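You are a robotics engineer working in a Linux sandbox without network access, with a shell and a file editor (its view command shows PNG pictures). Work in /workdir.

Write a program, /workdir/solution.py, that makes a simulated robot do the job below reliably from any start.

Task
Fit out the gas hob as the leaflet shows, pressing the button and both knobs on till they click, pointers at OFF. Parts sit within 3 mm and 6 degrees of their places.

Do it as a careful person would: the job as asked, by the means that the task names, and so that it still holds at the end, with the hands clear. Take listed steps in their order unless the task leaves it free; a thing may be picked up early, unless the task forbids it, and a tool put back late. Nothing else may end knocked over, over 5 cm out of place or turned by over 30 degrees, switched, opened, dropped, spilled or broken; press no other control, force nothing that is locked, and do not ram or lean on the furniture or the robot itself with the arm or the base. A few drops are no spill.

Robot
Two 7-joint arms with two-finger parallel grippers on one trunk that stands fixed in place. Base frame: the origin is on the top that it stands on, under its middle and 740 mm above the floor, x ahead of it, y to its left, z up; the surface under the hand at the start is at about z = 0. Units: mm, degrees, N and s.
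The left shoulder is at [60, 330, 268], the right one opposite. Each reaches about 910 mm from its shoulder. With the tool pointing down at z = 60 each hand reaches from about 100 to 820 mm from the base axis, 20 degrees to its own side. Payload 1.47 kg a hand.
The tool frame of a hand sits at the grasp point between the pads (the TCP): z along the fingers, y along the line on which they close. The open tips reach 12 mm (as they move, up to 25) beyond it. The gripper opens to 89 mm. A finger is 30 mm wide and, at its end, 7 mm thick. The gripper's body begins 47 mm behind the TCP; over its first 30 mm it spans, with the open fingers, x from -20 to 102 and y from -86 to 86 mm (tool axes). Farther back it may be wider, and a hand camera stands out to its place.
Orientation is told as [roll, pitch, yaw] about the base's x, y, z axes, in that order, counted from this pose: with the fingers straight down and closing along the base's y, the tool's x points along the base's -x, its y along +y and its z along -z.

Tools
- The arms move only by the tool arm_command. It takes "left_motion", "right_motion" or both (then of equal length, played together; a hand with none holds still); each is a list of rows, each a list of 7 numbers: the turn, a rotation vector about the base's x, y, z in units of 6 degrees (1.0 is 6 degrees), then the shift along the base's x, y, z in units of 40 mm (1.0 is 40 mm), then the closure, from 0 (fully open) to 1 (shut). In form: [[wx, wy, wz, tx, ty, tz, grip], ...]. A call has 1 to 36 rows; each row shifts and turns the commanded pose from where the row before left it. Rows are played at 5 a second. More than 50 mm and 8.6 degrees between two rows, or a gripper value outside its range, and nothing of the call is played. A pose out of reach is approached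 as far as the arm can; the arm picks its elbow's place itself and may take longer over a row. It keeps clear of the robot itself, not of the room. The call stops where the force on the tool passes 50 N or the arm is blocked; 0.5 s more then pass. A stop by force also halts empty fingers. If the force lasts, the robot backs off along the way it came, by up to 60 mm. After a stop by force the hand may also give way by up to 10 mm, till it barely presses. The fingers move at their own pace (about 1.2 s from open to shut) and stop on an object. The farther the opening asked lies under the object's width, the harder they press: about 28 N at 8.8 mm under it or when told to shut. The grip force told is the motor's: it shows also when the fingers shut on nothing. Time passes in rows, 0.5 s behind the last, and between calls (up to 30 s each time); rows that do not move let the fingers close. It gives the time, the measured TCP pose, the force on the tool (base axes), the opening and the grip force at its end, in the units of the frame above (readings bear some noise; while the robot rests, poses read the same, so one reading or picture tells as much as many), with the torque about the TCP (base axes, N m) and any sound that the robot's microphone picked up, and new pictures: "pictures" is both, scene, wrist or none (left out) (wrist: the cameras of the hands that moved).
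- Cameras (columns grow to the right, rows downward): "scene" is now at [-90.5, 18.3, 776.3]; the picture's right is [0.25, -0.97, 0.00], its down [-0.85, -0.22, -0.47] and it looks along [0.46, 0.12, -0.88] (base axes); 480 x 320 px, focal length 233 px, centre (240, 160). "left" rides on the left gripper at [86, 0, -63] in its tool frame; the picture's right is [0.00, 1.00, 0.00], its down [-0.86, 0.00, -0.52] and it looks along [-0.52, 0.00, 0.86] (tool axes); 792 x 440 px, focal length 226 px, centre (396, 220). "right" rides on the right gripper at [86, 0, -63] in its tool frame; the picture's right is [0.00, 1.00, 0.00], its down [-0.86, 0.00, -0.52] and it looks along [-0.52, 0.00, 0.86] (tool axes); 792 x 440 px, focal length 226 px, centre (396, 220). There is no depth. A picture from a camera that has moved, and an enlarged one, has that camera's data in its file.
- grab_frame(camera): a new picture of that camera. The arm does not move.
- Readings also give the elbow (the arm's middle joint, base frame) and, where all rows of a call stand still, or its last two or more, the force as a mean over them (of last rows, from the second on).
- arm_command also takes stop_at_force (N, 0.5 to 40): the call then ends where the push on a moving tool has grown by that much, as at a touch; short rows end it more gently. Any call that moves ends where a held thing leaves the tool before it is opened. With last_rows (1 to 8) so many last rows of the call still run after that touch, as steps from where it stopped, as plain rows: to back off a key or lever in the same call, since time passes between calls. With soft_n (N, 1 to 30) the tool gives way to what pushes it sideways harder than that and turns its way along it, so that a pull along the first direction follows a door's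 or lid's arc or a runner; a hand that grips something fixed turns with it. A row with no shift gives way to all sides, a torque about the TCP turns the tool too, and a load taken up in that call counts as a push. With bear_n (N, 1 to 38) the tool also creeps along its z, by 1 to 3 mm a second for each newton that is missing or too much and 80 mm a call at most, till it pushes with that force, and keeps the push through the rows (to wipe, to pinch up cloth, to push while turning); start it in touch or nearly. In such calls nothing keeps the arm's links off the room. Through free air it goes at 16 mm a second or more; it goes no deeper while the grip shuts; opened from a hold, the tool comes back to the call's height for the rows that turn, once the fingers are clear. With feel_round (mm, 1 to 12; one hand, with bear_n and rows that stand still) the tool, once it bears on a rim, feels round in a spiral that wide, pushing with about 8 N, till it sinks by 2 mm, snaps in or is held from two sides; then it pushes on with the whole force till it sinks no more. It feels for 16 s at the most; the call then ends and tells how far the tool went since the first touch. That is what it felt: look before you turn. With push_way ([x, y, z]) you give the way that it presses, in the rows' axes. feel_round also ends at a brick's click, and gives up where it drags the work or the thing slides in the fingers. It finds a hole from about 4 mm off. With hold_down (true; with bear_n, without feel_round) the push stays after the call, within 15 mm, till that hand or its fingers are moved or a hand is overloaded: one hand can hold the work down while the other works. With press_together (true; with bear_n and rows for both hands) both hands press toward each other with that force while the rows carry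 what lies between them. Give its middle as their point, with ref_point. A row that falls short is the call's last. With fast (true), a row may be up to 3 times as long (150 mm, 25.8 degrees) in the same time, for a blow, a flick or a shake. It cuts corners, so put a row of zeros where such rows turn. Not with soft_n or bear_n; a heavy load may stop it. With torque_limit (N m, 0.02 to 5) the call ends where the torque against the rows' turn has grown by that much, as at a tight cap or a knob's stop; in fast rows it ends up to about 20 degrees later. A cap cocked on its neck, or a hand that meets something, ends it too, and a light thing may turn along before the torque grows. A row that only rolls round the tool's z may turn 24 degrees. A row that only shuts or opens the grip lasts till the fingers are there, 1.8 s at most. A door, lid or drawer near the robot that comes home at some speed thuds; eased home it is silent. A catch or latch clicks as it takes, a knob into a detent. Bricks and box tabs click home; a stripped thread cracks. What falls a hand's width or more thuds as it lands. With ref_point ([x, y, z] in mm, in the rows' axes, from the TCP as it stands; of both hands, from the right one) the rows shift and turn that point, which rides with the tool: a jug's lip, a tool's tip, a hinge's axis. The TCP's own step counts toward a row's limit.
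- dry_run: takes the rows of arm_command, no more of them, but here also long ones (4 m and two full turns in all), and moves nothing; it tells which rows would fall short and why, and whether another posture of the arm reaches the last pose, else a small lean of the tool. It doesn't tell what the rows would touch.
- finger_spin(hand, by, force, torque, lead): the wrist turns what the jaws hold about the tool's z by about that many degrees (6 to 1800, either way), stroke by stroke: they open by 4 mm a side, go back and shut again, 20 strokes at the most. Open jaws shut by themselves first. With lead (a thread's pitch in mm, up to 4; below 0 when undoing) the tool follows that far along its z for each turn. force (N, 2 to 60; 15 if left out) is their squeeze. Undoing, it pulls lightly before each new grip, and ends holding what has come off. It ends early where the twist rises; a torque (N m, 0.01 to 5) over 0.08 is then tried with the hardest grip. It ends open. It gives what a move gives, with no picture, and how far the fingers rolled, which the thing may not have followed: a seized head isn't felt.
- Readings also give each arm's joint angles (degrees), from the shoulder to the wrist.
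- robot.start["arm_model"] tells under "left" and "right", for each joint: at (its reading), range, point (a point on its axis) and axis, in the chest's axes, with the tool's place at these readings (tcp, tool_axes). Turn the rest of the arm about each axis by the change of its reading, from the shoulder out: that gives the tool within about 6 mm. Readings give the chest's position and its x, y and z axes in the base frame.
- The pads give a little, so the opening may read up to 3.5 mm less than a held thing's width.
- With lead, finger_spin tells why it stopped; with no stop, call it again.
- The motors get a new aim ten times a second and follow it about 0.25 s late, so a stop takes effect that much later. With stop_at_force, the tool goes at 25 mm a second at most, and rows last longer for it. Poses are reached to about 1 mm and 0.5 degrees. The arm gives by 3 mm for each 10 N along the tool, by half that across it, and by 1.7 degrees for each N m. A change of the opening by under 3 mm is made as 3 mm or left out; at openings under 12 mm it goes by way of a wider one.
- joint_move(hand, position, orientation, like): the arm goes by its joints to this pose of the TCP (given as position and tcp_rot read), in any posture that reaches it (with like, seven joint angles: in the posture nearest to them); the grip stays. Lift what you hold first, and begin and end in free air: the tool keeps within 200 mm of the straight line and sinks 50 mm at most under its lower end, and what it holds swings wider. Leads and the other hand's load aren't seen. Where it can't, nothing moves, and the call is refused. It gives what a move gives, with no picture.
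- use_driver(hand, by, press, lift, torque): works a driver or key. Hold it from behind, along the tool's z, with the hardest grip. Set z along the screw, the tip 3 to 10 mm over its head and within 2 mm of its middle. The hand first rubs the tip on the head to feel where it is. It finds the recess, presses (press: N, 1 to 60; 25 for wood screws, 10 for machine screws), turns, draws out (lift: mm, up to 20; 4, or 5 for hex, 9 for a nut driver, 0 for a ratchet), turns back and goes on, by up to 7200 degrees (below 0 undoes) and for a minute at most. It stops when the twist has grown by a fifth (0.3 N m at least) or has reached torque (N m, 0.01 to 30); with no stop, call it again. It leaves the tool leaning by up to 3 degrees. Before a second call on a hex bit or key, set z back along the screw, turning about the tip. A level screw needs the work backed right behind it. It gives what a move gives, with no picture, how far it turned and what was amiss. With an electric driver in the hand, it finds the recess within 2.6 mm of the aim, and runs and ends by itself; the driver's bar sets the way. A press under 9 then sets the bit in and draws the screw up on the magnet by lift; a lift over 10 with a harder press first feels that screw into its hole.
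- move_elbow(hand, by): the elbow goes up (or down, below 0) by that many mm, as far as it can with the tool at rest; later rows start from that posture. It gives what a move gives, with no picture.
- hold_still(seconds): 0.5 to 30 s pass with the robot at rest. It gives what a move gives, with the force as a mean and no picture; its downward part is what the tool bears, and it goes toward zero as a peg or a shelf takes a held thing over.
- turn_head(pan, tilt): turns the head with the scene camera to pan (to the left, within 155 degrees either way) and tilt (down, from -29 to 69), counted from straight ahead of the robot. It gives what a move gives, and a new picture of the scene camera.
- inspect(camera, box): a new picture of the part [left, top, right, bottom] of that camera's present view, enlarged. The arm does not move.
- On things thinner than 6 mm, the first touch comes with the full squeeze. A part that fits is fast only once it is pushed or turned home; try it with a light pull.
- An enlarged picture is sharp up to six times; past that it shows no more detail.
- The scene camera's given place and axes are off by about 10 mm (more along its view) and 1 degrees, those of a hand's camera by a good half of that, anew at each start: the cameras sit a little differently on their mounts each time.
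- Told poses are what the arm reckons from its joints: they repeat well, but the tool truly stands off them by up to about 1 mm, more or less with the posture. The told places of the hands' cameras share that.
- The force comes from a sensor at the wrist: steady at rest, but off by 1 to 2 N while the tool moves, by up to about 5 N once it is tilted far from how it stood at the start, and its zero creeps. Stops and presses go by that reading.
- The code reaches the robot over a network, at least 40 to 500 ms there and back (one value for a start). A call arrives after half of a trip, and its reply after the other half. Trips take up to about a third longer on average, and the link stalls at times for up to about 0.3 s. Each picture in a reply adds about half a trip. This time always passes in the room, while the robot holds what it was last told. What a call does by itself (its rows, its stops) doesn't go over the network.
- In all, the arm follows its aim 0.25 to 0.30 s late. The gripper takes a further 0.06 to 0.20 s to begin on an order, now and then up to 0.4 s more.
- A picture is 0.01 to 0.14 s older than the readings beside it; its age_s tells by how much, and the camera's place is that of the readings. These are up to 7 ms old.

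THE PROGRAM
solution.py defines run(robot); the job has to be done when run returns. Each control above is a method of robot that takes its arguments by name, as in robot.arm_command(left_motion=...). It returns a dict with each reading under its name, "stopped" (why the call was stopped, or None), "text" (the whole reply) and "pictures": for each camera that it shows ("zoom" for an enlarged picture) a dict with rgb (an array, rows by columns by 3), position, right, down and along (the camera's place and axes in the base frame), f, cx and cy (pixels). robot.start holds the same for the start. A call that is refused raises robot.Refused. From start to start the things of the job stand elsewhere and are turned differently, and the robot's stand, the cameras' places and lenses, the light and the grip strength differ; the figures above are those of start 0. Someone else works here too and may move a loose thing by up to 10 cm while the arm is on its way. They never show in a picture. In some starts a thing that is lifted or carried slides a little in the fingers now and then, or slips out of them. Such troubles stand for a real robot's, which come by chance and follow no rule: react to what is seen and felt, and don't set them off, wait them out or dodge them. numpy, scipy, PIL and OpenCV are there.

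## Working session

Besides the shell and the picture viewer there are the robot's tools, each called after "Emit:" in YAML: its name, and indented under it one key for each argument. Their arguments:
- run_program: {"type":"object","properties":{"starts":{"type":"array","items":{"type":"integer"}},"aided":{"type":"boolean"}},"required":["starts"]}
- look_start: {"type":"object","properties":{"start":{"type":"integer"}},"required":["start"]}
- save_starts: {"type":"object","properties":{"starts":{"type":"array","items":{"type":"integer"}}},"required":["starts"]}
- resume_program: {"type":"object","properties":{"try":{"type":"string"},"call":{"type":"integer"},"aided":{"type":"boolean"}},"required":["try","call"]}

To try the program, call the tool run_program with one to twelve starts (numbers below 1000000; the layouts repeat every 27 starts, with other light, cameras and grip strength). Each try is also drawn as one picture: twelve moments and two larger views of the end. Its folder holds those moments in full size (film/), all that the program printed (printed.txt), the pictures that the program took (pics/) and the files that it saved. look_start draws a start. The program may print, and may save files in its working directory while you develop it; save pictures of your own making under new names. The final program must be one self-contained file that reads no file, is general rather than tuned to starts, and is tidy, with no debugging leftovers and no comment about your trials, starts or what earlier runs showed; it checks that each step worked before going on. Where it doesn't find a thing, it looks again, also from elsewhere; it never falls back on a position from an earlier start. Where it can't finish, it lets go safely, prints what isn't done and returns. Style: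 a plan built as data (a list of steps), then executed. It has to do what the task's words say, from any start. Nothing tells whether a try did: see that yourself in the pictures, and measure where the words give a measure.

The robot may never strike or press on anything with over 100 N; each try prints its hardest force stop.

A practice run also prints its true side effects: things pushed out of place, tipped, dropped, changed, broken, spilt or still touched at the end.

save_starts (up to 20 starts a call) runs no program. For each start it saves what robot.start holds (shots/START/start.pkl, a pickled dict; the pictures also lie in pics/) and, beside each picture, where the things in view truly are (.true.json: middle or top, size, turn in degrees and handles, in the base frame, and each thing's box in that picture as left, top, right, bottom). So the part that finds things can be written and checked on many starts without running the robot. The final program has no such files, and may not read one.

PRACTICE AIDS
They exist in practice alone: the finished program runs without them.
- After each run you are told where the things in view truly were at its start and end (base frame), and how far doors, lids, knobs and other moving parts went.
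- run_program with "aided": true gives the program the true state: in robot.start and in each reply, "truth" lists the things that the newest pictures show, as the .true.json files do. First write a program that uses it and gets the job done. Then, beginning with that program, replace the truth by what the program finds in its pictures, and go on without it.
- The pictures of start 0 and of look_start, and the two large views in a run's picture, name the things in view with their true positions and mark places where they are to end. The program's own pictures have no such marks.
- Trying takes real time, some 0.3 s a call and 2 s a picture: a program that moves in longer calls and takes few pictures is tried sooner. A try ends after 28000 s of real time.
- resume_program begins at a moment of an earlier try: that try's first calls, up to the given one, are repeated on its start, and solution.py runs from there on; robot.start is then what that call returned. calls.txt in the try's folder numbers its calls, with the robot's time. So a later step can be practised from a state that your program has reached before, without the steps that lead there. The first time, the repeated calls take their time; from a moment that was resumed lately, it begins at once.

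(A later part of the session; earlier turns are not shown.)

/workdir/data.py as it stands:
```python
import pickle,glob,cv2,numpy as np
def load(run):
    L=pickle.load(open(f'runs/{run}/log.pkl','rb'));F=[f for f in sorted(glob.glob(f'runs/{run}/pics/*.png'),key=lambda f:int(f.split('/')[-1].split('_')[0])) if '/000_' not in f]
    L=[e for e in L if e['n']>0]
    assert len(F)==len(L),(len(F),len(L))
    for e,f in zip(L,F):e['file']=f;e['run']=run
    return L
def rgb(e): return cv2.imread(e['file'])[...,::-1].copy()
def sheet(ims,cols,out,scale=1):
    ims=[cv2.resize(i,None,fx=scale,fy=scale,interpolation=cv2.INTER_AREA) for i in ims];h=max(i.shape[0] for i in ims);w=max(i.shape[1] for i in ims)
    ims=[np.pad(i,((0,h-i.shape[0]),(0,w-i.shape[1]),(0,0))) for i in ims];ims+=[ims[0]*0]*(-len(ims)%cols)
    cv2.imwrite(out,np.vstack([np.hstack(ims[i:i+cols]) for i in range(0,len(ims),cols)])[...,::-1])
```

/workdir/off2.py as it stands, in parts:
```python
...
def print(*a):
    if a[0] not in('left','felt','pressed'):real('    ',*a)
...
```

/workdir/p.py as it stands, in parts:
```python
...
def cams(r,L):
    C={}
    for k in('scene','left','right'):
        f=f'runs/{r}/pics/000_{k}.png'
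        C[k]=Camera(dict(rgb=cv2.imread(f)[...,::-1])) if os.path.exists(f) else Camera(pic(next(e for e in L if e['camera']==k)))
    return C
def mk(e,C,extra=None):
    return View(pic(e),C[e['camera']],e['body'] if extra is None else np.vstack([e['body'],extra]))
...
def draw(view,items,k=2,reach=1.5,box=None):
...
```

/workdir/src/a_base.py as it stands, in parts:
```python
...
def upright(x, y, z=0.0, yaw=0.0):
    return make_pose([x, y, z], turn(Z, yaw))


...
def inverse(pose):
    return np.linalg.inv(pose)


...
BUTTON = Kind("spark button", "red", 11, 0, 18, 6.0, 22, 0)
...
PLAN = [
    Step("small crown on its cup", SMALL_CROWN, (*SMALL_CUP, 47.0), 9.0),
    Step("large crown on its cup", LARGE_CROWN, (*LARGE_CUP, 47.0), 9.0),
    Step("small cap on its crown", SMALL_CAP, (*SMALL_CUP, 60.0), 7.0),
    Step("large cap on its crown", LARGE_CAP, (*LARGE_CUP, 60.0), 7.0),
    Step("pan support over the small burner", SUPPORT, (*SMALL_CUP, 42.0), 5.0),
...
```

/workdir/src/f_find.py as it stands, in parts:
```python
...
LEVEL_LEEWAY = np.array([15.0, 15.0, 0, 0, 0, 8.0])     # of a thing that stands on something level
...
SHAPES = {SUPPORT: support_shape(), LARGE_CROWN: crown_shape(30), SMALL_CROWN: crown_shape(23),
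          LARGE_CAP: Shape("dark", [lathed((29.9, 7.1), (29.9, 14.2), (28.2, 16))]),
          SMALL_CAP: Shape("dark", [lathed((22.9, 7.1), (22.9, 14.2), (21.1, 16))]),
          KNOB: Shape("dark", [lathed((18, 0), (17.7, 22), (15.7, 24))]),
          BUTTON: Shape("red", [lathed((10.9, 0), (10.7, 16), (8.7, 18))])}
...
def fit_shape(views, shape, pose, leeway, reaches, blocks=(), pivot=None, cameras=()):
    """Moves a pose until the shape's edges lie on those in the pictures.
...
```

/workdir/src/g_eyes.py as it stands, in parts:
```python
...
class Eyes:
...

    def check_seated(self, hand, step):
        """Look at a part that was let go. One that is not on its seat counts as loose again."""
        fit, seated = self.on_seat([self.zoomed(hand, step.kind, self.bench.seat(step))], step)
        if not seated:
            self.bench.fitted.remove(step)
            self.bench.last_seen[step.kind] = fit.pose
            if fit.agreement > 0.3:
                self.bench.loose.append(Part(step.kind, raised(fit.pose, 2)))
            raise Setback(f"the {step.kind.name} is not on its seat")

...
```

Emit:
run_program:
  starts: [1,2,5,6,8,9,10,11,12,13,14,15]

```text
start 1: the program ran to its end; ended at 4579 s after 2201 calls; force stops 0; side effects: none; picture: runs/022_start1/film.png
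truly, at the start (base frame, mm): gas hob middle [342.0, 125.0, 33.0], turned -77.0 degrees; large burner cap middle [211.0, 608.0, 8.0], turned -59.0 degrees; pan support middle [506.0, 504.0, 24.0], turned -162.0 degrees; small burner crown middle [145.0, -29.0, 10.0], turned -19.0 degrees; small burner cap middle [300.0, -378.0, 8.0], turned -126.0 degrees; pan support middle [583.0, -255.0, 24.0], turned 38.0 degrees; hob knob middle [217.0, 438.0, 12.0], turned 3.0 degrees; hob knob middle [363.0, -173.0, 12.0], turned -106.0 degrees; spark button middle [195.0, -191.0, 9.0], turned -24.0 degrees; gas hob leaflet middle [652.0, 141.0, 133.0], turned -91.0 degrees
truly, at the end (base frame, mm): gas hob middle [342.0, 125.0, 33.0], turned -77.0 degrees; large burner cap middle [312.0, 256.0, 68.0], turned -135.0 degrees; pan support middle [312.0, 256.0, 66.0], turned -167.0 degrees; small burner cap middle [352.0, 85.0, 68.0], turned -84.0 degrees; pan support middle [352.0, 85.0, 66.0], turned 103.0 degrees; hob knob middle [382.0, -53.0, 56.0], turned -75.0 degrees; hob knob middle [454.0, -36.0, 56.0], turned -76.0 degrees; spark button middle [312.0, -70.0, 54.0], turned 20.0 degrees

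start 2: the program ran to its end; ended at 584 s after 357 calls; force stops 0; side effects: none; picture: runs/022_start2/film.png
truly, at the start (base frame, mm): gas hob middle [304.0, 141.0, 33.0], turned -83.0 degrees; large burner crown middle [202.0, 571.0, 10.0], turned -91.0 degrees; large burner cap middle [247.0, 434.0, 8.0], turned 63.0 degrees; pan support middle [439.0, 532.0, 24.0], turned -51.0 degrees; small burner crown middle [98.0, 111.0, 10.0], turned 38.0 degrees; small burner cap middle [92.0, -172.0, 8.0], turned 50.0 degrees; pan support middle [592.0, -166.0, 24.0], turned 102.0 degrees; hob knob middle [123.0, 232.0, 12.0], turned 135.0 degrees; hob knob middle [284.0, -175.0, 12.0], turned 105.0 degrees; spark button middle [436.0, -180.0, 9.0], turned 111.0 degrees; gas hob leaflet middle [614.0, 209.0, 133.0], turned -84.0 degrees
truly, at the end (base frame, mm): gas hob middle [304.0, 141.0, 33.0], turned -83.0 degrees; large burner crown middle [287.0, 274.0, 57.0], turned -159.0 degrees; large burner cap middle [287.0, 274.0, 68.0], turned -78.0 degrees; pan support middle [309.0, 98.0, 66.0], turned -173.0 degrees; small burner crown middle [310.0, 99.0, 57.0], turned -37.0 degrees; small burner cap middle [310.0, 98.0, 68.0], turned 87.0 degrees; pan support middle [287.0, 275.0, 66.0], turned 7.0 degrees; hob knob middle [325.0, -41.0, 56.0], turned -82.0 degrees; hob knob middle [398.0, -31.0, 56.0], turned -81.0 degrees; spark button middle [253.0, -50.0, 53.0], turned 131.0 degrees; gas hob leaflet middle [614.0, 209.0, 133.0], turned -84.0 degrees

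start 5: the program ran to its end; ended at 1558 s after 798 calls; force stops 0; side effects: none; picture: runs/022_start5/film.png
truly, at the start (base frame, mm): gas hob middle [284.0, 265.0, 33.0], turned -93.0 degrees; large burner crown middle [216.0, 675.0, 10.0], turned -29.0 degrees; large burner cap middle [34.0, 571.0, 8.0], turned 158.0 degrees; pan support middle [405.0, 615.0, 24.0], turned -115.0 degrees; small burner crown middle [68.0, 183.0, 10.0], turned -56.0 degrees; small burner cap middle [172.0, -5.0, 8.0], turned -88.0 degrees; pan support middle [411.0, -122.0, 24.0], turned -113.0 degrees; hob knob middle [91.0, 459.0, 12.0], turned 168.0 degrees; hob knob middle [66.0, 93.0, 12.0], turned -108.0 degrees; spark button middle [230.0, -111.0, 9.0], turned -31.0 degrees; gas hob leaflet middle [563.0, 224.0, 133.0], turned -79.0 degrees
truly, at the end (base frame, mm): gas hob middle [284.0, 265.0, 33.0], turned -93.0 degrees; large burner crown middle [216.0, 675.0, 10.0], turned -29.0 degrees; large burner cap middle [34.0, 571.0, 8.0], turned 158.0 degrees; pan support middle [405.0, 615.0, 24.0], turned -115.0 degrees; small burner crown middle [29.0, 250.0, 10.0], turned 116.0 degrees; small burner cap middle [172.0, -5.0, 8.0], turned -88.0 degrees; pan support middle [411.0, -122.0, 24.0], turned -113.0 degrees; hob knob middle [91.0, 459.0, 12.0], turned 168.0 degrees; hob knob middle [66.0, 93.0, 12.0], turned -108.0 degrees

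start 6: the program ran to its end; ended at 755 s after 423 calls; force stops 0; side effects: none; picture: runs/022_start6/film.png
truly, at the start (base frame, mm): gas hob middle [523.0, 310.0, 33.0], turned -141.0 degrees; large burner crown middle [335.0, 415.0, 10.0], turned -88.0 degrees; large burner cap middle [722.0, 611.0, 8.0], turned 86.0 degrees; pan support middle [934.0, 402.0, 24.0], turned 137.0 degrees; small burner crown middle [124.0, 127.0, 10.0], turned 108.0 degrees; small burner cap middle [249.0, 324.0, 8.0], turned -118.0 degrees; pan support middle [250.0, -69.0, 24.0], turned -60.0 degrees; hob knob middle [733.0, 274.0, 12.0], turned 137.0 degrees; hob knob middle [266.0, 191.0, 12.0], turned 77.0 degrees; spark button middle [149.0, 356.0, 9.0], turned -70.0 degrees; gas hob leaflet middle [747.0, 76.0, 133.0], turned -139.0 degrees
truly, at the end (base frame, mm): gas hob middle [523.0, 310.0, 33.0], turned -141.0 degrees; large burner crown middle [628.0, 395.0, 57.0], turned -141.0 degrees; large burner cap middle [722.0, 611.0, 8.0], turned 86.0 degrees; pan support middle [934.0, 402.0, 24.0], turned 137.0 degrees; small burner crown middle [490.0, 282.0, 57.0], turned -7.0 degrees; small burner cap middle [571.0, 375.0, 50.0], turned -54.0 degrees; pan support middle [250.0, -69.0, 24.0], turned -60.0 degrees; hob knob middle [733.0, 274.0, 12.0], turned 137.0 degrees; hob knob middle [266.0, 191.0, 12.0], turned 77.0 degrees; spark button middle [149.0, 356.0, 9.0], turned -70.0 degrees; gas hob leaflet middle [747.0, 76.0, 133.0], turned -139.0 degrees

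start 8: the program ran to its end; ended at 524 s after 328 calls; force stops 0; side effects: none; picture: runs/022_start8/film.png
truly, at the start (base frame, mm): gas hob middle [305.0, 317.0, 33.0], turned -90.0 degrees; large burner crown middle [266.0, 650.0, 10.0], turned -176.0 degrees; large burner cap middle [90.0, 689.0, 8.0], turned -90.0 degrees; pan support middle [439.0, 676.0, 24.0], turned -107.0 degrees; small burner crown middle [37.0, 101.0, 10.0], turned -34.0 degrees; small burner cap middle [266.0, -40.0, 8.0], turned -20.0 degrees; pan support middle [476.0, -52.0, 24.0], turned 89.0 degrees; hob knob middle [272.0, 719.0, 12.0], turned 3.0 degrees; hob knob middle [134.0, 116.0, 12.0], turned 142.0 degrees; spark button middle [105.0, 45.0, 9.0], turned -82.0 degrees; gas hob leaflet middle [576.0, 321.0, 133.0], turned -93.0 degrees
truly, at the end (base frame, mm): gas hob middle [305.0, 317.0, 33.0], turned -90.0 degrees; large burner crown middle [305.0, 452.0, 57.0], turned 151.0 degrees; large burner cap middle [305.0, 451.0, 68.0], turned -163.0 degrees; pan support middle [305.0, 274.0, 66.0], turned -90.0 degrees; small burner crown middle [306.0, 275.0, 57.0], turned -74.0 degrees; small burner cap middle [306.0, 275.0, 68.0], turned 25.0 degrees; pan support middle [304.0, 451.0, 66.0], turned 90.0 degrees; hob knob middle [379.0, 134.0, 56.0], turned -89.0 degrees; hob knob middle [305.0, 134.0, 56.0], turned -89.0 degrees; spark button middle [233.0, 133.0, 53.0], turned -82.0 degrees; gas hob leaflet middle [576.0, 321.0, 133.0], turned -93.0 degrees

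start 9: the program ran to its end; ended at 524 s after 327 calls; force stops 0; side effects: none; picture: runs/022_start9/film.png
truly, at the start (base frame, mm): gas hob middle [473.0, 312.0, 33.0], turned -134.0 degrees; large burner crown middle [312.0, 445.0, 10.0], turned 131.0 degrees; large burner cap middle [619.0, 647.0, 8.0], turned -36.0 degrees; pan support middle [789.0, 540.0, 24.0], turned 59.0 degrees; small burner crown middle [185.0, 306.0, 10.0], turned 62.0 degrees; small burner cap middle [95.0, 61.0, 8.0], turned -146.0 degrees; pan support middle [374.0, -90.0, 24.0], turned -168.0 degrees; hob knob middle [712.0, 332.0, 12.0], turned -3.0 degrees; hob knob middle [229.0, 90.0, 12.0], turned -180.0 degrees; spark button middle [312.0, 94.0, 9.0], turned 165.0 degrees; gas hob leaflet middle [728.0, 121.0, 133.0], turned -133.0 degrees
truly, at the end (base frame, mm): gas hob middle [473.0, 312.0, 33.0], turned -134.0 degrees; large burner crown middle [566.0, 409.0, 57.0], turned 16.0 degrees; large burner cap middle [566.0, 409.0, 68.0], turned -84.0 degrees; pan support middle [566.0, 408.0, 66.0], turned 136.0 degrees; small burner crown middle [445.0, 282.0, 57.0], turned -134.0 degrees; small burner cap middle [445.0, 282.0, 68.0], turned 170.0 degrees; pan support middle [443.0, 281.0, 66.0], turned -134.0 degrees; hob knob middle [345.0, 181.0, 56.0], turned -135.0 degrees; hob knob middle [398.0, 130.0, 56.0], turned -134.0 degrees; spark button middle [293.0, 231.0, 53.0], turned -149.0 degrees; gas hob leaflet middle [728.0, 121.0, 133.0], turned -133.0 degrees

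start 10: the program ran to its end; ended at 501 s after 340 calls; force stops 0; side effects: none; picture: runs/022_start10/film.png
truly, at the start (base frame, mm): gas hob middle [269.0, 395.0, 33.0], turned -84.0 degrees; large burner crown middle [257.0, 719.0, 10.0], turned -65.0 degrees; large burner cap middle [38.0, 673.0, 8.0], turned -171.0 degrees; pan support middle [427.0, 750.0, 24.0], turned 178.0 degrees; small burner crown middle [114.0, 168.0, 10.0], turned 166.0 degrees; small burner cap middle [201.0, 63.0, 8.0], turned 61.0 degrees; pan support middle [595.0, 79.0, 24.0], turned 55.0 degrees; hob knob middle [97.0, 819.0, 12.0], turned 6.0 degrees; hob knob middle [324.0, 73.0, 12.0], turned -141.0 degrees; spark button middle [394.0, 133.0, 9.0], turned -127.0 degrees; gas hob leaflet middle [531.0, 428.0, 133.0], turned -94.0 degrees
truly, at the end (base frame, mm): gas hob middle [269.0, 395.0, 33.0], turned -84.0 degrees; large burner crown middle [255.0, 529.0, 57.0], turned -99.0 degrees; large burner cap middle [255.0, 529.0, 68.0], turned 121.0 degrees; pan support middle [256.0, 530.0, 66.0], turned -174.0 degrees; small burner crown middle [274.0, 353.0, 57.0], turned 36.0 degrees; small burner cap middle [274.0, 353.0, 68.0], turned 127.0 degrees; pan support middle [274.0, 353.0, 66.0], turned 96.0 degrees; hob knob middle [361.0, 221.0, 56.0], turned -84.0 degrees; hob knob middle [287.0, 213.0, 56.0], turned -84.0 degrees; spark button middle [215.0, 205.0, 53.0], turned -121.0 degrees; gas hob leaflet middle [531.0, 428.0, 133.0], turned -94.0 degrees

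start 11: the program ran to its end; ended at 585 s after 393 calls; force stops 0; side effects: none; picture: runs/022_start11/film.png
truly, at the start (base frame, mm): gas hob middle [377.0, 312.0, 33.0], turned -47.0 degrees; large burner crown middle [458.0, 503.0, 10.0], turned -51.0 degrees; large burner cap middle [792.0, 646.0, 8.0], turned -130.0 degrees; pan support middle [886.0, 430.0, 24.0], turned -31.0 degrees; small burner crown middle [44.0, 162.0, 10.0], turned 135.0 degrees; small burner cap middle [152.0, 246.0, 8.0], turned 163.0 degrees; pan support middle [315.0, -1.0, 24.0], turned -132.0 degrees; hob knob middle [540.0, 609.0, 12.0], turned -66.0 degrees; hob knob middle [239.0, 212.0, 12.0], turned -79.0 degrees; spark button middle [135.0, 116.0, 9.0], turned -50.0 degrees; gas hob leaflet middle [694.0, 112.0, 133.0], turned -137.0 degrees
truly, at the end (base frame, mm): gas hob middle [377.0, 312.0, 33.0], turned -47.0 degrees; large burner crown middle [285.0, 411.0, 57.0], turned -61.0 degrees; large burner cap middle [285.0, 411.0, 68.0], turned -133.0 degrees; pan support middle [285.0, 411.0, 66.0], turned 132.0 degrees; small burner crown middle [405.0, 282.0, 57.0], turned 58.0 degrees; small burner cap middle [405.0, 282.0, 68.0], turned 131.0 degrees; pan support middle [406.0, 280.0, 66.0], turned -137.0 degrees; hob knob middle [554.0, 226.0, 56.0], turned -47.0 degrees; hob knob middle [500.0, 176.0, 56.0], turned -47.0 degrees; spark button middle [447.0, 127.0, 53.0], turned -82.0 degrees; gas hob leaflet middle [694.0, 112.0, 133.0], turned -137.0 degrees

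start 12: the program ran to its end; ended at 540 s after 338 calls; force stops 0; side effects: none; picture: runs/022_start12/film.png
truly, at the start (base frame, mm): gas hob middle [327.0, 301.0, 33.0], turned -98.0 degrees; large burner crown middle [147.0, 589.0, 10.0], turned -84.0 degrees; large burner cap middle [177.0, 715.0, 8.0], turned 173.0 degrees; pan support middle [427.0, 672.0, 24.0], turned 25.0 degrees; small burner crown middle [118.0, -133.0, 10.0], turned 148.0 degrees; small burner cap middle [106.0, 121.0, 8.0], turned -43.0 degrees; pan support middle [545.0, -81.0, 24.0], turned 60.0 degrees; hob knob middle [126.0, 463.0, 12.0], turned -157.0 degrees; hob knob middle [96.0, -53.0, 12.0], turned 27.0 degrees; spark button middle [292.0, -13.0, 9.0], turned -144.0 degrees; gas hob leaflet middle [604.0, 321.0, 133.0], turned -95.0 degrees
truly, at the end (base frame, mm): gas hob middle [327.0, 301.0, 33.0], turned -98.0 degrees; large burner cap middle [347.0, 434.0, 68.0], turned 119.0 degrees; pan support middle [347.0, 435.0, 66.0], turned 82.0 degrees; small burner crown middle [321.0, 260.0, 57.0], turned -158.0 degrees; small burner cap middle [321.0, 261.0, 68.0], turned -127.0 degrees; pan support middle [321.0, 260.0, 66.0], turned -8.0 degrees; hob knob middle [298.0, 120.0, 56.0], turned -98.0 degrees; hob knob middle [371.0, 110.0, 56.0], turned -99.0 degrees; spark button middle [227.0, 131.0, 53.0], turned -125.0 degrees; gas hob leaflet middle [604.0, 321.0, 133.0], turned -95.0 degrees

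start 13: the program ran to its end; ended at 745 s after 412 calls; force stops 0; side effects: none; picture: runs/022_start13/film.png
truly, at the start (base frame, mm): gas hob middle [339.0, 176.0, 33.0], turned -98.0 degrees; large burner crown middle [319.0, 636.0, 10.0], turned -35.0 degrees; large burner cap middle [214.0, 491.0, 8.0], turned 142.0 degrees; pan support middle [499.0, 616.0, 24.0], turned 38.0 degrees; small burner crown middle [52.0, -95.0, 10.0], turned -17.0 degrees; small burner cap middle [156.0, -286.0, 8.0], turned 154.0 degrees; pan support middle [530.0, -173.0, 24.0], turned 85.0 degrees; hob knob middle [145.0, -27.0, 12.0], turned 38.0 degrees; spark button middle [376.0, -141.0, 9.0], turned 18.0 degrees; gas hob leaflet middle [633.0, 175.0, 133.0], turned -89.0 degrees
truly, at the end (base frame, mm): gas hob middle [339.0, 176.0, 33.0], turned -98.0 degrees; large burner cap middle [357.0, 310.0, 68.0], turned 75.0 degrees; pan support middle [334.0, 134.0, 66.0], turned -98.0 degrees; small burner crown middle [334.0, 134.0, 57.0], turned -8.0 degrees; small burner cap middle [334.0, 134.0, 68.0], turned 70.0 degrees; pan support middle [357.0, 311.0, 66.0], turned 83.0 degrees; hob knob middle [312.0, -5.0, 56.0], turned -97.0 degrees; hob knob middle [385.0, -15.0, 56.0], turned -97.0 degrees; spark button middle [240.0, 5.0, 53.0], turned 9.0 degrees; gas hob leaflet middle [633.0, 175.0, 133.0], turned -89.0 degrees

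start 14: the program ran to its end; ended at 568 s after 351 calls; force stops 0; side effects: none; picture: runs/022_start14/film.png
truly, at the start (base frame, mm): gas hob middle [294.0, 253.0, 33.0], turned -85.0 degrees; large burner crown middle [98.0, 540.0, 10.0], turned -78.0 degrees; large burner cap middle [133.0, 664.0, 8.0], turned 104.0 degrees; pan support middle [308.0, 588.0, 24.0], turned -85.0 degrees; small burner crown middle [93.0, -195.0, 10.0], turned 97.0 degrees; small burner cap middle [80.0, 103.0, 8.0], turned -80.0 degrees; pan support middle [418.0, -136.0, 24.0], turned 42.0 degrees; hob knob middle [335.0, 732.0, 12.0], turned 36.0 degrees; hob knob middle [98.0, -41.0, 12.0], turned -55.0 degrees; spark button middle [264.0, -53.0, 9.0], turned -71.0 degrees; gas hob leaflet middle [546.0, 257.0, 133.0], turned -84.0 degrees
truly, at the end (base frame, mm): gas hob middle [294.0, 253.0, 33.0], turned -85.0 degrees; large burner crown middle [282.0, 388.0, 57.0], turned 110.0 degrees; large burner cap middle [282.0, 388.0, 68.0], turned 54.0 degrees; pan support middle [283.0, 387.0, 66.0], turned -175.0 degrees; small burner crown middle [298.0, 211.0, 57.0], turned 51.0 degrees; small burner cap middle [299.0, 211.0, 68.0], turned -149.0 degrees; pan support middle [299.0, 210.0, 66.0], turned 5.0 degrees; hob knob middle [383.0, 77.0, 56.0], turned -83.0 degrees; hob knob middle [309.0, 70.0, 56.0], turned -83.0 degrees; spark button middle [237.0, 64.0, 53.0], turned -67.0 degrees; gas hob leaflet middle [546.0, 257.0, 133.0], turned -84.0 degrees

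start 15: the program ran to its end; ended at 469 s after 330 calls; force stops 0; side effects: none; picture: runs/022_start15/film.png
truly, at the start (base frame, mm): gas hob middle [287.0, 181.0, 33.0], turned -86.0 degrees; pan support middle [543.0, 550.0, 24.0], turned -36.0 degrees; small burner crown middle [130.0, -44.0, 10.0], turned -170.0 degrees; small burner cap middle [139.0, -179.0, 8.0], turned 36.0 degrees; pan support middle [440.0, -227.0, 24.0], turned -139.0 degrees; hob knob middle [451.0, 186.0, 12.0], turned 84.0 degrees; hob knob middle [219.0, -98.0, 12.0], turned -78.0 degrees; spark button middle [280.0, -213.0, 9.0], turned -36.0 degrees; gas hob leaflet middle [597.0, 148.0, 133.0], turned -88.0 degrees
truly, at the end (base frame, mm): gas hob middle [287.0, 181.0, 33.0], turned -86.0 degrees; large burner crown middle [279.0, 316.0, 57.0], turned 65.0 degrees; large burner cap middle [279.0, 316.0, 68.0], turned 54.0 degrees; pan support middle [279.0, 316.0, 66.0], turned -87.0 degrees; small burner crown middle [290.0, 138.0, 57.0], turned -177.0 degrees; small burner cap middle [290.0, 138.0, 68.0], turned 85.0 degrees; pan support middle [290.0, 139.0, 66.0], turned -86.0 degrees; hob knob middle [296.0, -2.0, 56.0], turned -87.0 degrees; hob knob middle [370.0, 3.0, 56.0], turned -85.0 degrees; spark button middle [224.0, -7.0, 53.0], turned -17.0 degrees; gas hob leaflet middle [597.0, 148.0, 133.0], turned -88.0 degrees
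```

```bash
cd /workdir; grep -v "on seat True\|home True\|SLID\|heard: snap\|sank" runs/022_start1/out.txt | cut -c1-210 | awk 'NR<=45'; echo ...; tail -12 runs/022_start1/out.txt | cut -c1-200; wc -l runs/022_start1/out.txt
```

```text
hob [342.7 125.3] -76.8 leaflet [654.3 139.7] parts 9 [-3.7 -0.1 -0.3  0.1 -0.5 -0.2] [ 0.4  2.8  9.6  0.4 -0.5 -0.1]
== small crown on its cup call 51 t 113.2 pic 17
   move left 0 [144. -28.   0.]  
== large crown on its cup call 75 t 157.7 pic 25
   move left -12 [ 51. 440.   0.] [123. 670.] 
   REFUSED 91 joint_move {'hand': 'left', 'position': [122.0, 870.0, 203.0], 'orientation': [43.0, 9.0, -45.0], 'like': [-19.0, 3.0, -68.0, 132.0, 74.0, 25.0, -19.0]} it found no way there; nothing moved
   move left 0 [123. 670.   0.]  
== small cap on its crown call 125 t 244.4 pic 37
   move right 0 [ 299. -378.    0.]  
== large cap on its crown call 156 t 299.3 pic 45
   move left 0 [211. 607.   0.]  
== pan support over the small burner call 187 t 352.4 pic 53
   move left 0 [508. 504.   0.]  
pan support over the small burner: the pan support is no longer where it was
   move left 0 [574. 464.   0.]  
pan support over the small burner: the pan support is no longer where it was
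   move left 0 [591. 454.   0.]  
   207 383.4 arm_command left [630.6, 465.6, 105.6] [0.0, 0.0, -163.5] w 0.0 stopped in row 5 (left hand): the held thing left the tool; the commanded pose is now the measured one
pan support over the small burner: the pan support slipped out of the fingers
   move right 0 [ 582. -256.    0.]  
== pan support over the large burner call 239 t 434.4 pic 67
   move left 0 [592. 453.   0.]  
== rear knob, pointer at OFF call 290 t 530.2 pic 84
   move left 0 [ 362. -174.    0.]  
== front knob, pointer at OFF call 322 t 584.2 pic 93
   move left 0 [218. 440.   0.]  
   REFUSED 343 joint_move {'hand': 'left', 'position': [238.0, -104.0, 102.0], 'orientation': [16.0, 32.0, 150.0], 'like': [-3.0, 11.0, 63.0, 142.0, -105.0, 9.0, 125.0]} it found no way there; nothing moved
   357 658.8 arm_command left [381.8, -53.1, 79.8] [-0.8, 0.4, 138.3] w 35.6 the left went: [-1.6, 0.9, -0.1]
   home False [-1.9  0.6  3.1]
front knob, pointer at OFF: the knob does not go onto its seat
   move left 0 [ 433. -159.    0.]  
== spark button call 395 t 726.0 pic 109
   move left 0 [ 194. -191.    0.]  
   on seat False [-1.2 -0.7] -0.0 0.53 1.00
spark button: the spark button is not on its seat
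   move left 0 [312. -71.  47.]  
spark button: the spark button is no longer where it was
spark button: no spark button is in sight
spark button: no spark button is in sight
spark button: no spark button is in sight
spark button: no spark button is in sight
spark button: no spark button is in sight
spark button: no spark button is in sight
spark button: no spark button is in sight
spark button: no spark button is in sight
...
spark button: no spark button is in sight
spark button: no spark button is in sight
spark button: no spark button is in sight
spark button: no spark button is in sight
spark button: no spark button is in sight
spark button: no spark button is in sight
spark button: no spark button is in sight
spark button: no spark button is in sight
spark button: no spark button is in sight
giving up on this step: spark button
Not done: spark button
real s 5674 cpu 177
82 runs/022_start1/out.txt
```

```bash
cd /workdir && echo "#### 5"; cut -c1-190 runs/022_start5/out.txt | head -40; wc -l runs/022_start5/out.txt; tail -5 runs/022_start5/out.txt | cut -c1-200; echo "#### 6"; cut -c1-190 runs/022_start6/out.txt | head -60
```

```text
#### 5
hob [284.2 265.3] -92.6 leaflet [563.7 224. ] parts 8 [-0.9  2.3 -2.  -0.3 -0.1  0.4] [-1.  -1.1  2.6  0.1  0.5  0.3]
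== small crown on its cup call 52 t 100.2 pic 17
   move right 0 [ 67. 184.   0.]  
   74 144.7 arm_command right [67.1, 183.7, 121.9] [0.1, 0.0, -135.1] w 26.8 stopped in row 8 (right hand): the held thing left the tool; the commanded pose is now the measured one
   SLID pic 20 [-1.2 -0.  -5.5] tilt 0.8 0.20 0.54
small crown on its cup: the small burner crown does not sit well in the fingers
the small burner crown slipped out of the fingers
   move right -24 [ 34. 249.   0.] [277. -30.] 
small crown on its cup: the small burner crown is no longer where it was
   move right -24 [ 34. 249.   0.] [277. -30.] 
small crown on its cup: the small burner crown is no longer where it was
   move right -24 [ 34. 249.   0.] [277. -30.] 
small crown on its cup: the small burner crown is no longer where it was
   move right -24 [ 34. 249.   0.] [277. -30.] 
small crown on its cup: the small burner crown is no longer where it was
small crown on its cup: no small burner crown is in sight
   move right -24 [ 33. 249.   0.] [277. -30.] 
small crown on its cup: the small burner crown is no longer where it was
small crown on its cup: no small burner crown is in sight
   move right -24 [ 34. 249.   0.] [277. -30.] 
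small crown on its cup: the small burner crown is no longer where it was
   move right -24 [ 34. 249.   0.] [277. -30.] 
small crown on its cup: the small burner crown is no longer where it was
   move right -24 [ 34. 249.   0.] [277. -30.] 
small crown on its cup: the small burner crown is no longer where it was
   move right -24 [ 42. 252.   0.] [277. -30.] 
small crown on its cup: the small burner crown is no longer where it was
giving up on this step: small crown on its cup
Not done: small crown on its cup; large crown on its cup; small cap on its crown; large cap on its crown; pan support over the small burner; pan support over the large burner; rear knob, poi
real s 1983 cpu 150
30 runs/022_start5/out.txt
   move right -24 [ 42. 252.   0.] [277. -30.] 
small crown on its cup: the small burner crown is no longer where it was
giving up on this step: small crown on its cup
Not done: small crown on its cup; large crown on its cup; small cap on its crown; large cap on its crown; pan support over the small burner; pan support over the large burner; rear knob, pointer at OF
real s 1983 cpu 150
#### 6
hob [522.4 310. ] -140.4 leaflet [748.4  75.1] parts 9 [-1.1 -3.5 -3.3 -0.1  0.2 -0.8] [ -2.8  -1.2 -14.   -0.   -0.1  -0.2]
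== small crown on its cup call 54 t 99.8 pic 17
   move left 0 [123. 126.   0.]  
   REFUSED 71 joint_move {'hand': 'left', 'position': [299.0, -80.0, 127.0], 'orientation': [28.0, -14.0, -151.0], 'like': [-23.0, -2.0, 84.0, 144.0, 63.0, 16.0, 36.0]} it found no way there
   85 146.4 arm_command left [489.6, 283.3, 80.1] [0.0, 0.2, 126.5] w 44.9 the left went: [-1.4, 0.2, -7.9] sank
   home True [-1.3  0.7 -0.6]
   on seat True [-0.6 -0.6] 0.0 0.78 1.00
== large crown on its cup call 88 t 149.0 pic 25
   move left 0 [334. 415.   0.]  
large crown on its cup: the large burner crown is no longer where it was
   move left 0 [368. 467.   0.]  
   SLID pic 31 [ 0.9 -0.4 -1.4] tilt 0.2 0.87 0.81
   SLID pic 33 [-0.9  1.3  1.2] tilt 0.1 0.69 0.82
   home True [0.9 0.3 0.2]
   on seat True [0.8 0.2] 0.0 0.76 1.00
== small cap on its crown call 118 t 184.1 pic 35
   move left 0 [248. 323.   0.]  
   136 211.8 joint_move left [529.0, 352.7, 120.9] [-35.2, -17.4, 92.7] w 14.4 stopped (left hand): the held thing left the tool; the commanded pose is now the measured one
small cap on its crown: the small burner cap slipped out of the fingers
small cap on its crown: no small burner cap is in sight
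small cap on its crown: no small burner cap is in sight
small cap on its crown: no grip reaches the small burner cap
small cap on its crown: no grip reaches the small burner cap
small cap on its crown: no grip reaches the small burner cap
small cap on its crown: no grip reaches the small burner cap
small cap on its crown: no grip reaches the small burner cap
small cap on its crown: no grip reaches the small burner cap
small cap on its crown: no grip reaches the small burner cap
small cap on its crown: no grip reaches the small burner cap
small cap on its crown: no grip reaches the small burner cap
giving up on this step: small cap on its crown
Not done: small cap on its crown; large cap on its crown; pan support over the small burner; pan support over the large burner; rear knob, pointer at OFF; front knob, pointer at OFF; spark b
real s 1108 cpu 95
```

```bash
cd /workdir && cat > anom.sh <<'EOF'
#!/bin/bash
# prints only the unusual lines of the runs given
for d in "$@"; do echo "#### $d"; grep -v "on seat True\|home True\|SLID.* 0\.[6-9][0-9] [01]\.[0-9]*$\|SLID.* 1\.00 [01]\.[0-9]*$\|heard: snap\|sank\|^==\|move \(left\|right\) 0 \[[^]]*\]  $\|^hob \|REFUSED.*no way there" $d/out.txt | cut -c1-${W:-170} | uniq -c | sed 's/^ *1 //'; done
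EOF
chmod +x anom.sh; ./anom.sh runs/022_start{2,8,9,10,11,12,13,14,15}; grep -c REFUSED runs/022_*/out.txt | tr '\n' ' '
```

```text
#### runs/022_start2
   move right 12 [122. 230.   0.] [147.  60.] 
   267 435.9 arm_command right [122.0, 232.1, 117.5] [0.1, 12.2, 0.2] w 52.5 right SHORT: row 2 (row 2: the arm would meet the robot's body; short by 5.0 mm and 0.0 degre
front knob, pointer at OFF: the knob needs another grip
   move right -12 [123. 232.   0.] [147.  60.] 
   314 517.3 arm_command right [325.0, -40.1, 93.8] [0.3, 0.1, -112.3] w 0.0 stopped in row 19 (right hand): touch; 
   SLID pic 94 [-0.6  0.4  1. ] tilt 0.1 0.50 0.50
The hob is fitted out.
real s 985 cpu 45
#### runs/022_start8
   SLID pic 87 [ 0.2  0.2 -0.3] tilt 0.3 0.48 0.55
spark button: the spark button does not sit well in the fingers
   SLID pic 94 [ 0.6 -0.2 -1.3] tilt 0.3 0.57 0.50
The hob is fitted out.
real s 864 cpu 33
#### runs/022_start9
large cap on its crown: the fingers did not get hold of the large burner cap
large cap on its crown: the large burner cap is no longer where it was
   move left 12 [789. 540.   0.]  
   250 397.9 arm_command left [397.7, 129.9, 94.4] [-0.1, 0.0, 151.6] w 0.0 stopped in row 19 (left hand): touch; 
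   SLID pic 79 [ 0.3 -0.4 -1. ] tilt 0.3 0.56 0.67
   SLID pic 80 [-0.7 -0.2  0.7] tilt 1.0 0.55 0.69
   285 457.7 arm_command left [346.0, 181.2, 94.4] [0.2, 1.2, 47.8] w 0.0 stopped in row 17 (left hand): touch; 
The hob is fitted out.
real s 884 cpu 37
#### runs/022_start10
      2 small crown on its cup: the small burner crown is no longer where it was
The hob is fitted out.
real s 842 cpu 34
#### runs/022_start11
   move right 12 [152. 246.   0.] [229. 124.] 
   move left 24 [793. 642.   0.] [647. 496.] 
   move left 33 [886. 428.   0.]  
The hob is fitted out.
real s 955 cpu 44
#### runs/022_start12
large cap on its crown: the large burner cap is no longer where it was
   on seat False [0.6 2.7] -5.4 0.71 1.00
   on seat False [1.2 2.8] -5.4 0.77 1.00
Not done: rear knob, pointer at OFF; front knob, pointer at OFF
real s 896 cpu 35
#### runs/022_start13
   88 176.3 arm_command left [318.7, 636.4, 95.3] [-0.1, 0.3, -134.8] w 17.6 stopped in row 6 (left hand): the held thing left the tool; the commanded pose is now the mea
large crown on its cup: the large burner crown slipped out of the fingers
   move left -12 [ 155. -290.    0.] [ 214. -222.] 
   173 325.3 arm_command left [214.0, 491.0, 84.9] [-0.2, 0.3, -150.4] w 11.2 stopped in row 6 (left hand): the held thing left the tool; the commanded pose is now the me
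large cap on its crown: the large burner cap slipped out of the fingers
   on seat False [ 0.4 -0.6] 4.1 0.92 1.00
rear knob, pointer at OFF: the knob is not on its seat
   298 532.9 arm_command left [386.9, -16.4, 143.8] [0.0, -0.1, 131.4] w 36.0 heard: pop
   move left -24 [146. 399.   0.] [201. 548.] 
   334 604.7 arm_command left [203.1, 552.6, 130.1] [-0.1, -24.1, -119.6] w 0.0 stopped in row 4 (left hand): the held thing left the tool; the commanded pose is now the 
front knob, pointer at OFF: the knob slipped out of the fingers
   371 674.4 arm_command left [312.5, -5.6, 93.2] [-0.3, -0.1, 116.6] w 0.0 stopped in row 20 (left hand): touch; 
   SLID pic 121 [-1.   0.3  0.8] tilt 0.5 0.57 0.50
The hob is fitted out.
real s 1225 cpu 57
#### runs/022_start14
      2 large cap on its crown: the large burner cap is no longer where it was
   220 356.4 arm_command left [349.7, 591.4, 113.2] [-0.1, 0.1, -175.1] w 0.0 stopped in row 5 (left hand): the held thing left the tool; the commanded pose is now the me
pan support over the large burner: the pan support slipped out of the fingers
The hob is fitted out.
real s 957 cpu 39
#### runs/022_start15
   148 219.4 arm_command left [190.3, 560.1, 103.2] [0.0, 0.1, -120.9] w 6.2 stopped in row 7 (left hand): the held thing left the tool; the commanded pose is now the mea
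large cap on its crown: the large burner cap slipped out of the fingers
   318 448.6 arm_command left [224.9, -7.4, 87.5] [0.2, 0.3, 124.4] w 0.0 stopped in row 19 (left hand): touch; 
The hob is fitted out.
real s 811 cpu 34
runs/022_start1/out.txt:2 runs/022_start10/out.txt:0 runs/022_start11/out.txt:3 runs/022_start12/out.txt:1 runs/022_start13/out.txt:0 runs/022_start14/out.txt:1 runs/022_start15/out.txt:1 runs/022_start2/out.txt:0 runs/022_start5/out.txt:0 runs/022_start6/out.txt:1 runs/022_start8/out.txt:0 runs/022_start9/out.txt:1 
```

```bash
cd /workdir && cat > x.py <<'EOF'
from p import *
ims=[]
r='022_start5';L=load(r)
for i in range(17,30): print(i,L[i]['n'],L[i]['by'][:3],L[i]['tool'][:3,3].round())
for i in (18,19,20,21,24,25):
    im=rgb(L[i]);im=np.clip(255*(im/255)**.7,0,255).astype('u1');cv2.putText(im,str(i),(10,30),0,1,(255,255,0),2);ims.append(im)
sheet(ims,3,'v/a.png',.65)
EOF
python3 x.py
```

```text
17 66 ['wide', 'measure_loose', 'approach'] [ 68. 184. 121.]
18 69 ['wide', 'measure_loose', 'approach'] [ 68. 184.  64.]
19 73 ['zoomed', 'measure_held', 'take'] [ 67. 183.  34.]
20 75 ['zoomed', 'measure_held', 'take'] [ 67. 184. 122.]
21 79 ['wide', 'spin', 'make_sure_of'] [ 60. -30. 400.]
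22 81 ['wide', 'spin', 'make_sure_of'] [ 60. -30. 400.]
23 83 ['wide', 'spin', 'make_sure_of'] [ 60. -30. 400.]
24 95 ['wide', 'spin', 'make_sure_of'] [ 60.  31. 400.]
25 97 ['wide', 'spin', 'make_sure_of'] [ 60.  30. 400.]
26 99 ['wide', 'spin', 'make_sure_of'] [ 60.  30. 400.]
27 101 ['wide', 'spin', 'make_sure_of'] [272. 118. 400.]
28 103 ['wide', 'spin', 'make_sure_of'] [272. 118. 400.]
29 105 ['wide', 'spin', 'make_sure_of'] [272. 118. 400.]
```

View /workdir/v/a.png

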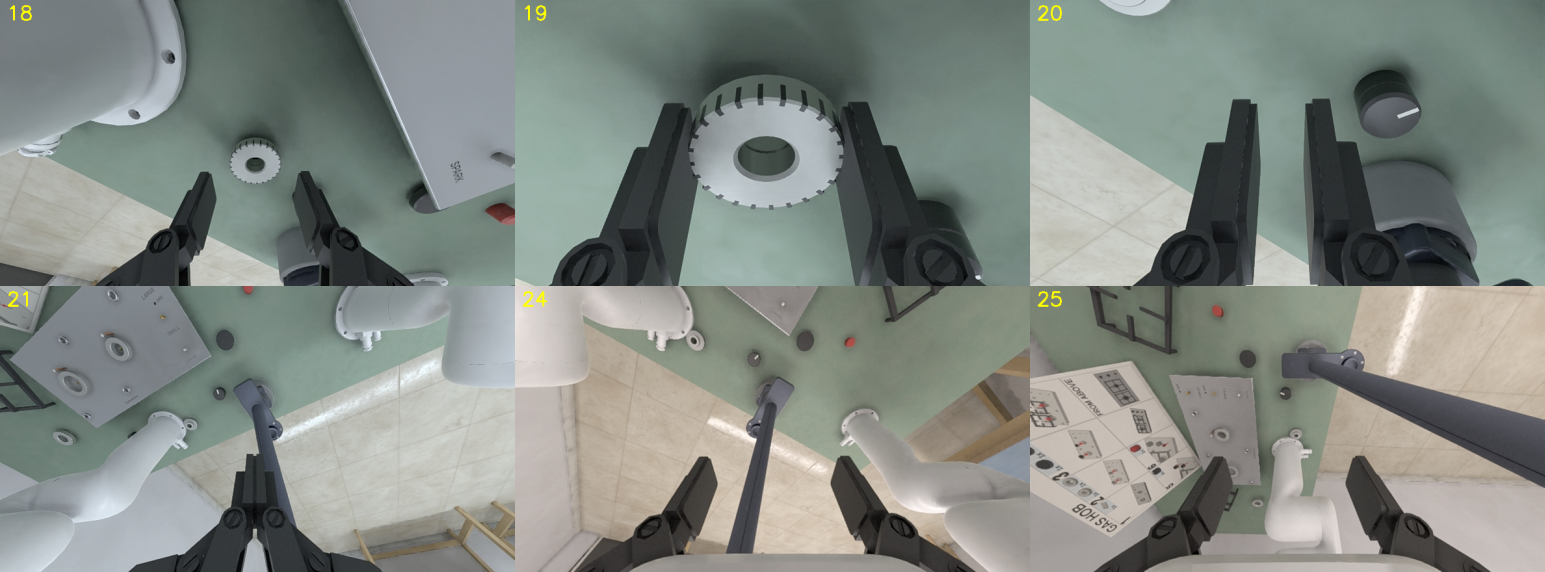

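```bash
cd /workdir && cat src/dev_dry.py; cat > x.py <<'EOF'
from p import *
ims=[]
def add(r,i,shape=None,pose=None):
    L=load(r);C=cams(r,L);e=L[i];C[e['camera']].mount=e['mount'];v=mk(e,C)
    if shape is None: im=draw(v,[],k=1)
    else:
        p=e['tool']@inverse(e['held'][1]) if e['held'] else e['hob']@upright(*PLAN[8].seat)
        f=fit_shape([v],SHAPES[BUTTON],p,LEVEL_LEEWAY,(8,5,3,1.5));im=draw(v,[(SHAPES[BUTTON],f.pose)],k=1);print(r,i,f.agreement,f.in_sight)
    cv2.putText(im,f'{r} {i}',(10,30),0,1,(255,255,0),2);ims.append(im)
L=load('022_start1');i=[i for i,e in enumerate(L) if e['step']=='spark button' and e['by'][1]=='check_seated'][0]
add('022_start1',i,1);add('022_start8',87,1);add('022_start2',94,1)
L=load('022_start5');I=[i for i,e in enumerate(L) if e['by'][1]=='measure_loose'];print(I)
add('022_start5',I[2]);add('022_start6',39);add('022_start6',40)
sheet(ims,3,'v/a.png',.65)
EOF
python3 x.py
```

```text
def run(robot):
    import pickle, sys
    sys.stdout = open('out.txt', 'w', buffering=1)
    f = Fitter(robot); b = f.bench; rig = f.rig
    b.top, b.top_half = find_bench_top([f.eyes.view(k, p) for k, p in robot.start['pictures'].items()])
    rnd = np.random.default_rng(int(robot.start['left_position'][0] * 10)); data = []
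    for hand in rig.hands:
        for k in range(16):
            for _ in range(200):
                kind = k % 4
                az, r = [(rnd.uniform(-80, 60), 330), (rnd.uniform(-80, 60), 330), (rnd.uniform(-90, -55), rnd.uniform(230, 420)), (rnd.uniform(-75, -60), 520)][kind]
                pose = hand.round_shoulder(az, r, 330); pose[:3, :3] = turn(Z, rnd.uniform(0, 360)) @ turn(Y, rnd.choice([0, 0, 12, -12, 24])) @ TOOL_DOWN
                Q = hand.arm.solve(pose)
                Q = Q[(np.abs(Q[:, 4]) > 140) if kind == 1 else (np.abs(Q[:, 4]) < 45)]; Q = Q[np.abs(Q[:, 2]) < 45]
                if len(Q): Q = Q[np.min(hand.space(b.obstacles(), parked=True).clearance(Q), 0) > 30]
                if len(Q): break
            else: continue
            try: hand.travel(Q[rnd.integers(len(Q))])
            except Setback as e: print(e); continue
            hand.set_opening(rnd.choice([38, 62, 76]))
            p = hand.pose[:3, 3]
            for j in range(9):
                if kind < 2: goal = hand.arm.shoulder * [1, 1, 0] + unit((p - hand.arm.shoulder) * [1, 1, 0]) @ turn(Z, rnd.uniform(-25, 25)) * 30
                elif kind == 2: goal = np.array([rnd.uniform(-20, 40), rnd.uniform(-60, 60), 0])
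                else: goal = hand.other.arm.shoulder * [1, 1, 0] + [rnd.uniform(-30, 60), 0, 0]
                z = rnd.choice([33, 33, 60, 120, 150])
                rows = [[0, 0, 0, 0, 0, (z - p[2]) / 40 / 6, hand.closure]] * 6 + [[0, 0, 0, *((goal - p * [1, 1, 0]) / 40 / 30), hand.closure]] * 30
                r = robot.dry_run(**{hand.side + '_motion': rows})
                data.append((hand.side, kind, hand.posture, hand.other.posture, hand.opening, rows, r['text']))
                if k < 4 and j == 0: print(r['text'][:700])
    pickle.dump(data, open('dry.pkl', 'wb'))
022_start1 116 0.5344827586206896 1.0
022_start8 87 0.48484848484848486 0.55
022_start2 94 0.5 0.5
[17, 18, 30, 40, 50, 60, 115, 170, 180, 190, 224]
```

View /workdir/v/a.png

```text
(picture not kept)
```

```bash
cd /workdir; sed -n '/rear knob, pointer at OFF call/,/front knob, pointer at OFF call/p' runs/022_start13/out.txt | cut -c1-150; echo; grep -A14 "front knob, pointer at OFF call" runs/022_start1/out.txt | cut -c1-170; echo; for d in runs/022_*; do sed -n '/rear knob.*call/,/spark button call/p' $d/out.txt | grep "on seat" | awk '{printf "%s ", $(NF-2)}'; echo; done; grep -h "heard: snap\|touch; $" runs/022_*/out.txt | grep -o "row [0-9]*" | sort | uniq -c | tr '\n' ' '; sed -n 125,140p runs/022_start6/calls.txt | cut -c1-120
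```

```text
== rear knob, pointer at OFF call 255 t 455.4 pic 81
   move left 0 [144. -29.   0.]  
   SLID pic 85 [ 0.6 -0.5  3. ] tilt 1.1 0.95 0.64
   home True [-1.  -0.6  1.1]
   on seat True [ 1.3 -0.5] -0.1 0.85 1.00
   284 510.4 arm_command left [384.9, -14.9, 92.4] [0.3, -0.8, 4.9] w 0.0 heard: snap stopped in row 21 (left hand): touch; 
   on seat False [ 0.4 -0.6] 4.1 0.92 1.00
rear knob, pointer at OFF: the knob is not on its seat
   move left 0 [385. -15.  47.]  
   298 532.9 arm_command left [386.9, -16.4, 143.8] [0.0, -0.1, 131.4] w 36.0 heard: pop
   SLID pic 93 [-3.4  0.5  2.5] tilt 0.9 0.81 0.67
   308 551.6 arm_command left [386.0, -17.2, 80.5] [-0.8, 0.3, 127.5] w 36.0 the left went: [-1.3, 0.6, 0.3] sank
   home True [-1.3  0.4  1. ]
   on seat True [-0.7  0.6] 0.5 0.82 1.00
   316 569.7 arm_command left [385.0, -15.6, 92.6] [-0.8, 0.2, 127.5] w 0.0 heard: snap stopped in row 21 (left hand): touch; 
   on seat True [ 0.3 -0.2] 0.6 0.79 1.00
== front knob, pointer at OFF call 318 t 571.2 pic 99

== front knob, pointer at OFF call 322 t 584.2 pic 93
   move left 0 [218. 440.   0.]  
   REFUSED 343 joint_move {'hand': 'left', 'position': [238.0, -104.0, 102.0], 'orientation': [16.0, 32.0, 150.0], 'like': [-3.0, 11.0, 63.0, 142.0, -105.0, 9.0, 125.0]} 
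   SLID pic 99 [ 0.2 -0.1 -0.7] tilt 1.3 0.96 0.72
   357 658.8 arm_command left [381.8, -53.1, 79.8] [-0.8, 0.4, 138.3] w 35.6 the left went: [-1.6, 0.9, -0.1]
   home False [-1.9  0.6  3.1]
front knob, pointer at OFF: the knob does not go onto its seat
   move left 0 [ 433. -159.    0.]  
   home True [-0.7  0.1  0.3]
   on seat True [-0.3 -0.3] 1.4 0.77 1.00
   393 724.4 arm_command left [382.6, -53.4, 92.5] [0.0, 0.0, -121.5] w 0.0 heard: snap stopped in row 22 (left hand): touch; 
   on seat True [ 0.4 -0.1] 1.4 0.84 1.00
== spark button call 395 t 726.0 pic 109
   move left 0 [ 194. -191.    0.]  
   SLID pic 115 [ 0.4 -0.  -1. ] tilt 0.3 0.58 0.52

1.0 1.0 1.4 1.4 
-0.4 -0.1 -0.4 -0.3 
-0.4 0.1 -0.3 0.1 
-0.4 -0.5 0.2 -0.2 
-0.1 4.1 0.5 0.6 0.2 0.3 
1.6 1.8 1.5 1.5 
1.0 0.9 -0.0 -0.3 
1.3 1.3 0.7 0.6 


0.1 0.0 0.3 0.4 
0.3 0.4 -0.4 -0.9 
      2 row 15       1 row 16       2 row 17       2 row 18       8 row 19       5 row 20       5 row 21       4 row 22       4 row 23       2 row 24 125 197.4 s arm_command
126 198.7 s arm_command
127 198.9 s grab_frame
128 200.2 s arm_command
129 202.3 s arm_command
130 204.3 s arm_command
131 204.5 s inspect
132 206.9 s arm_command
133 207.1 s inspect
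134 210.2 s joint_move
135 211.8 s joint_move
136 212.7 s arm_command
137 215.5 s joint_move
138 217.4 s joint_move
139 217.5 s grab_frame
140 221.0 s joint_move
```

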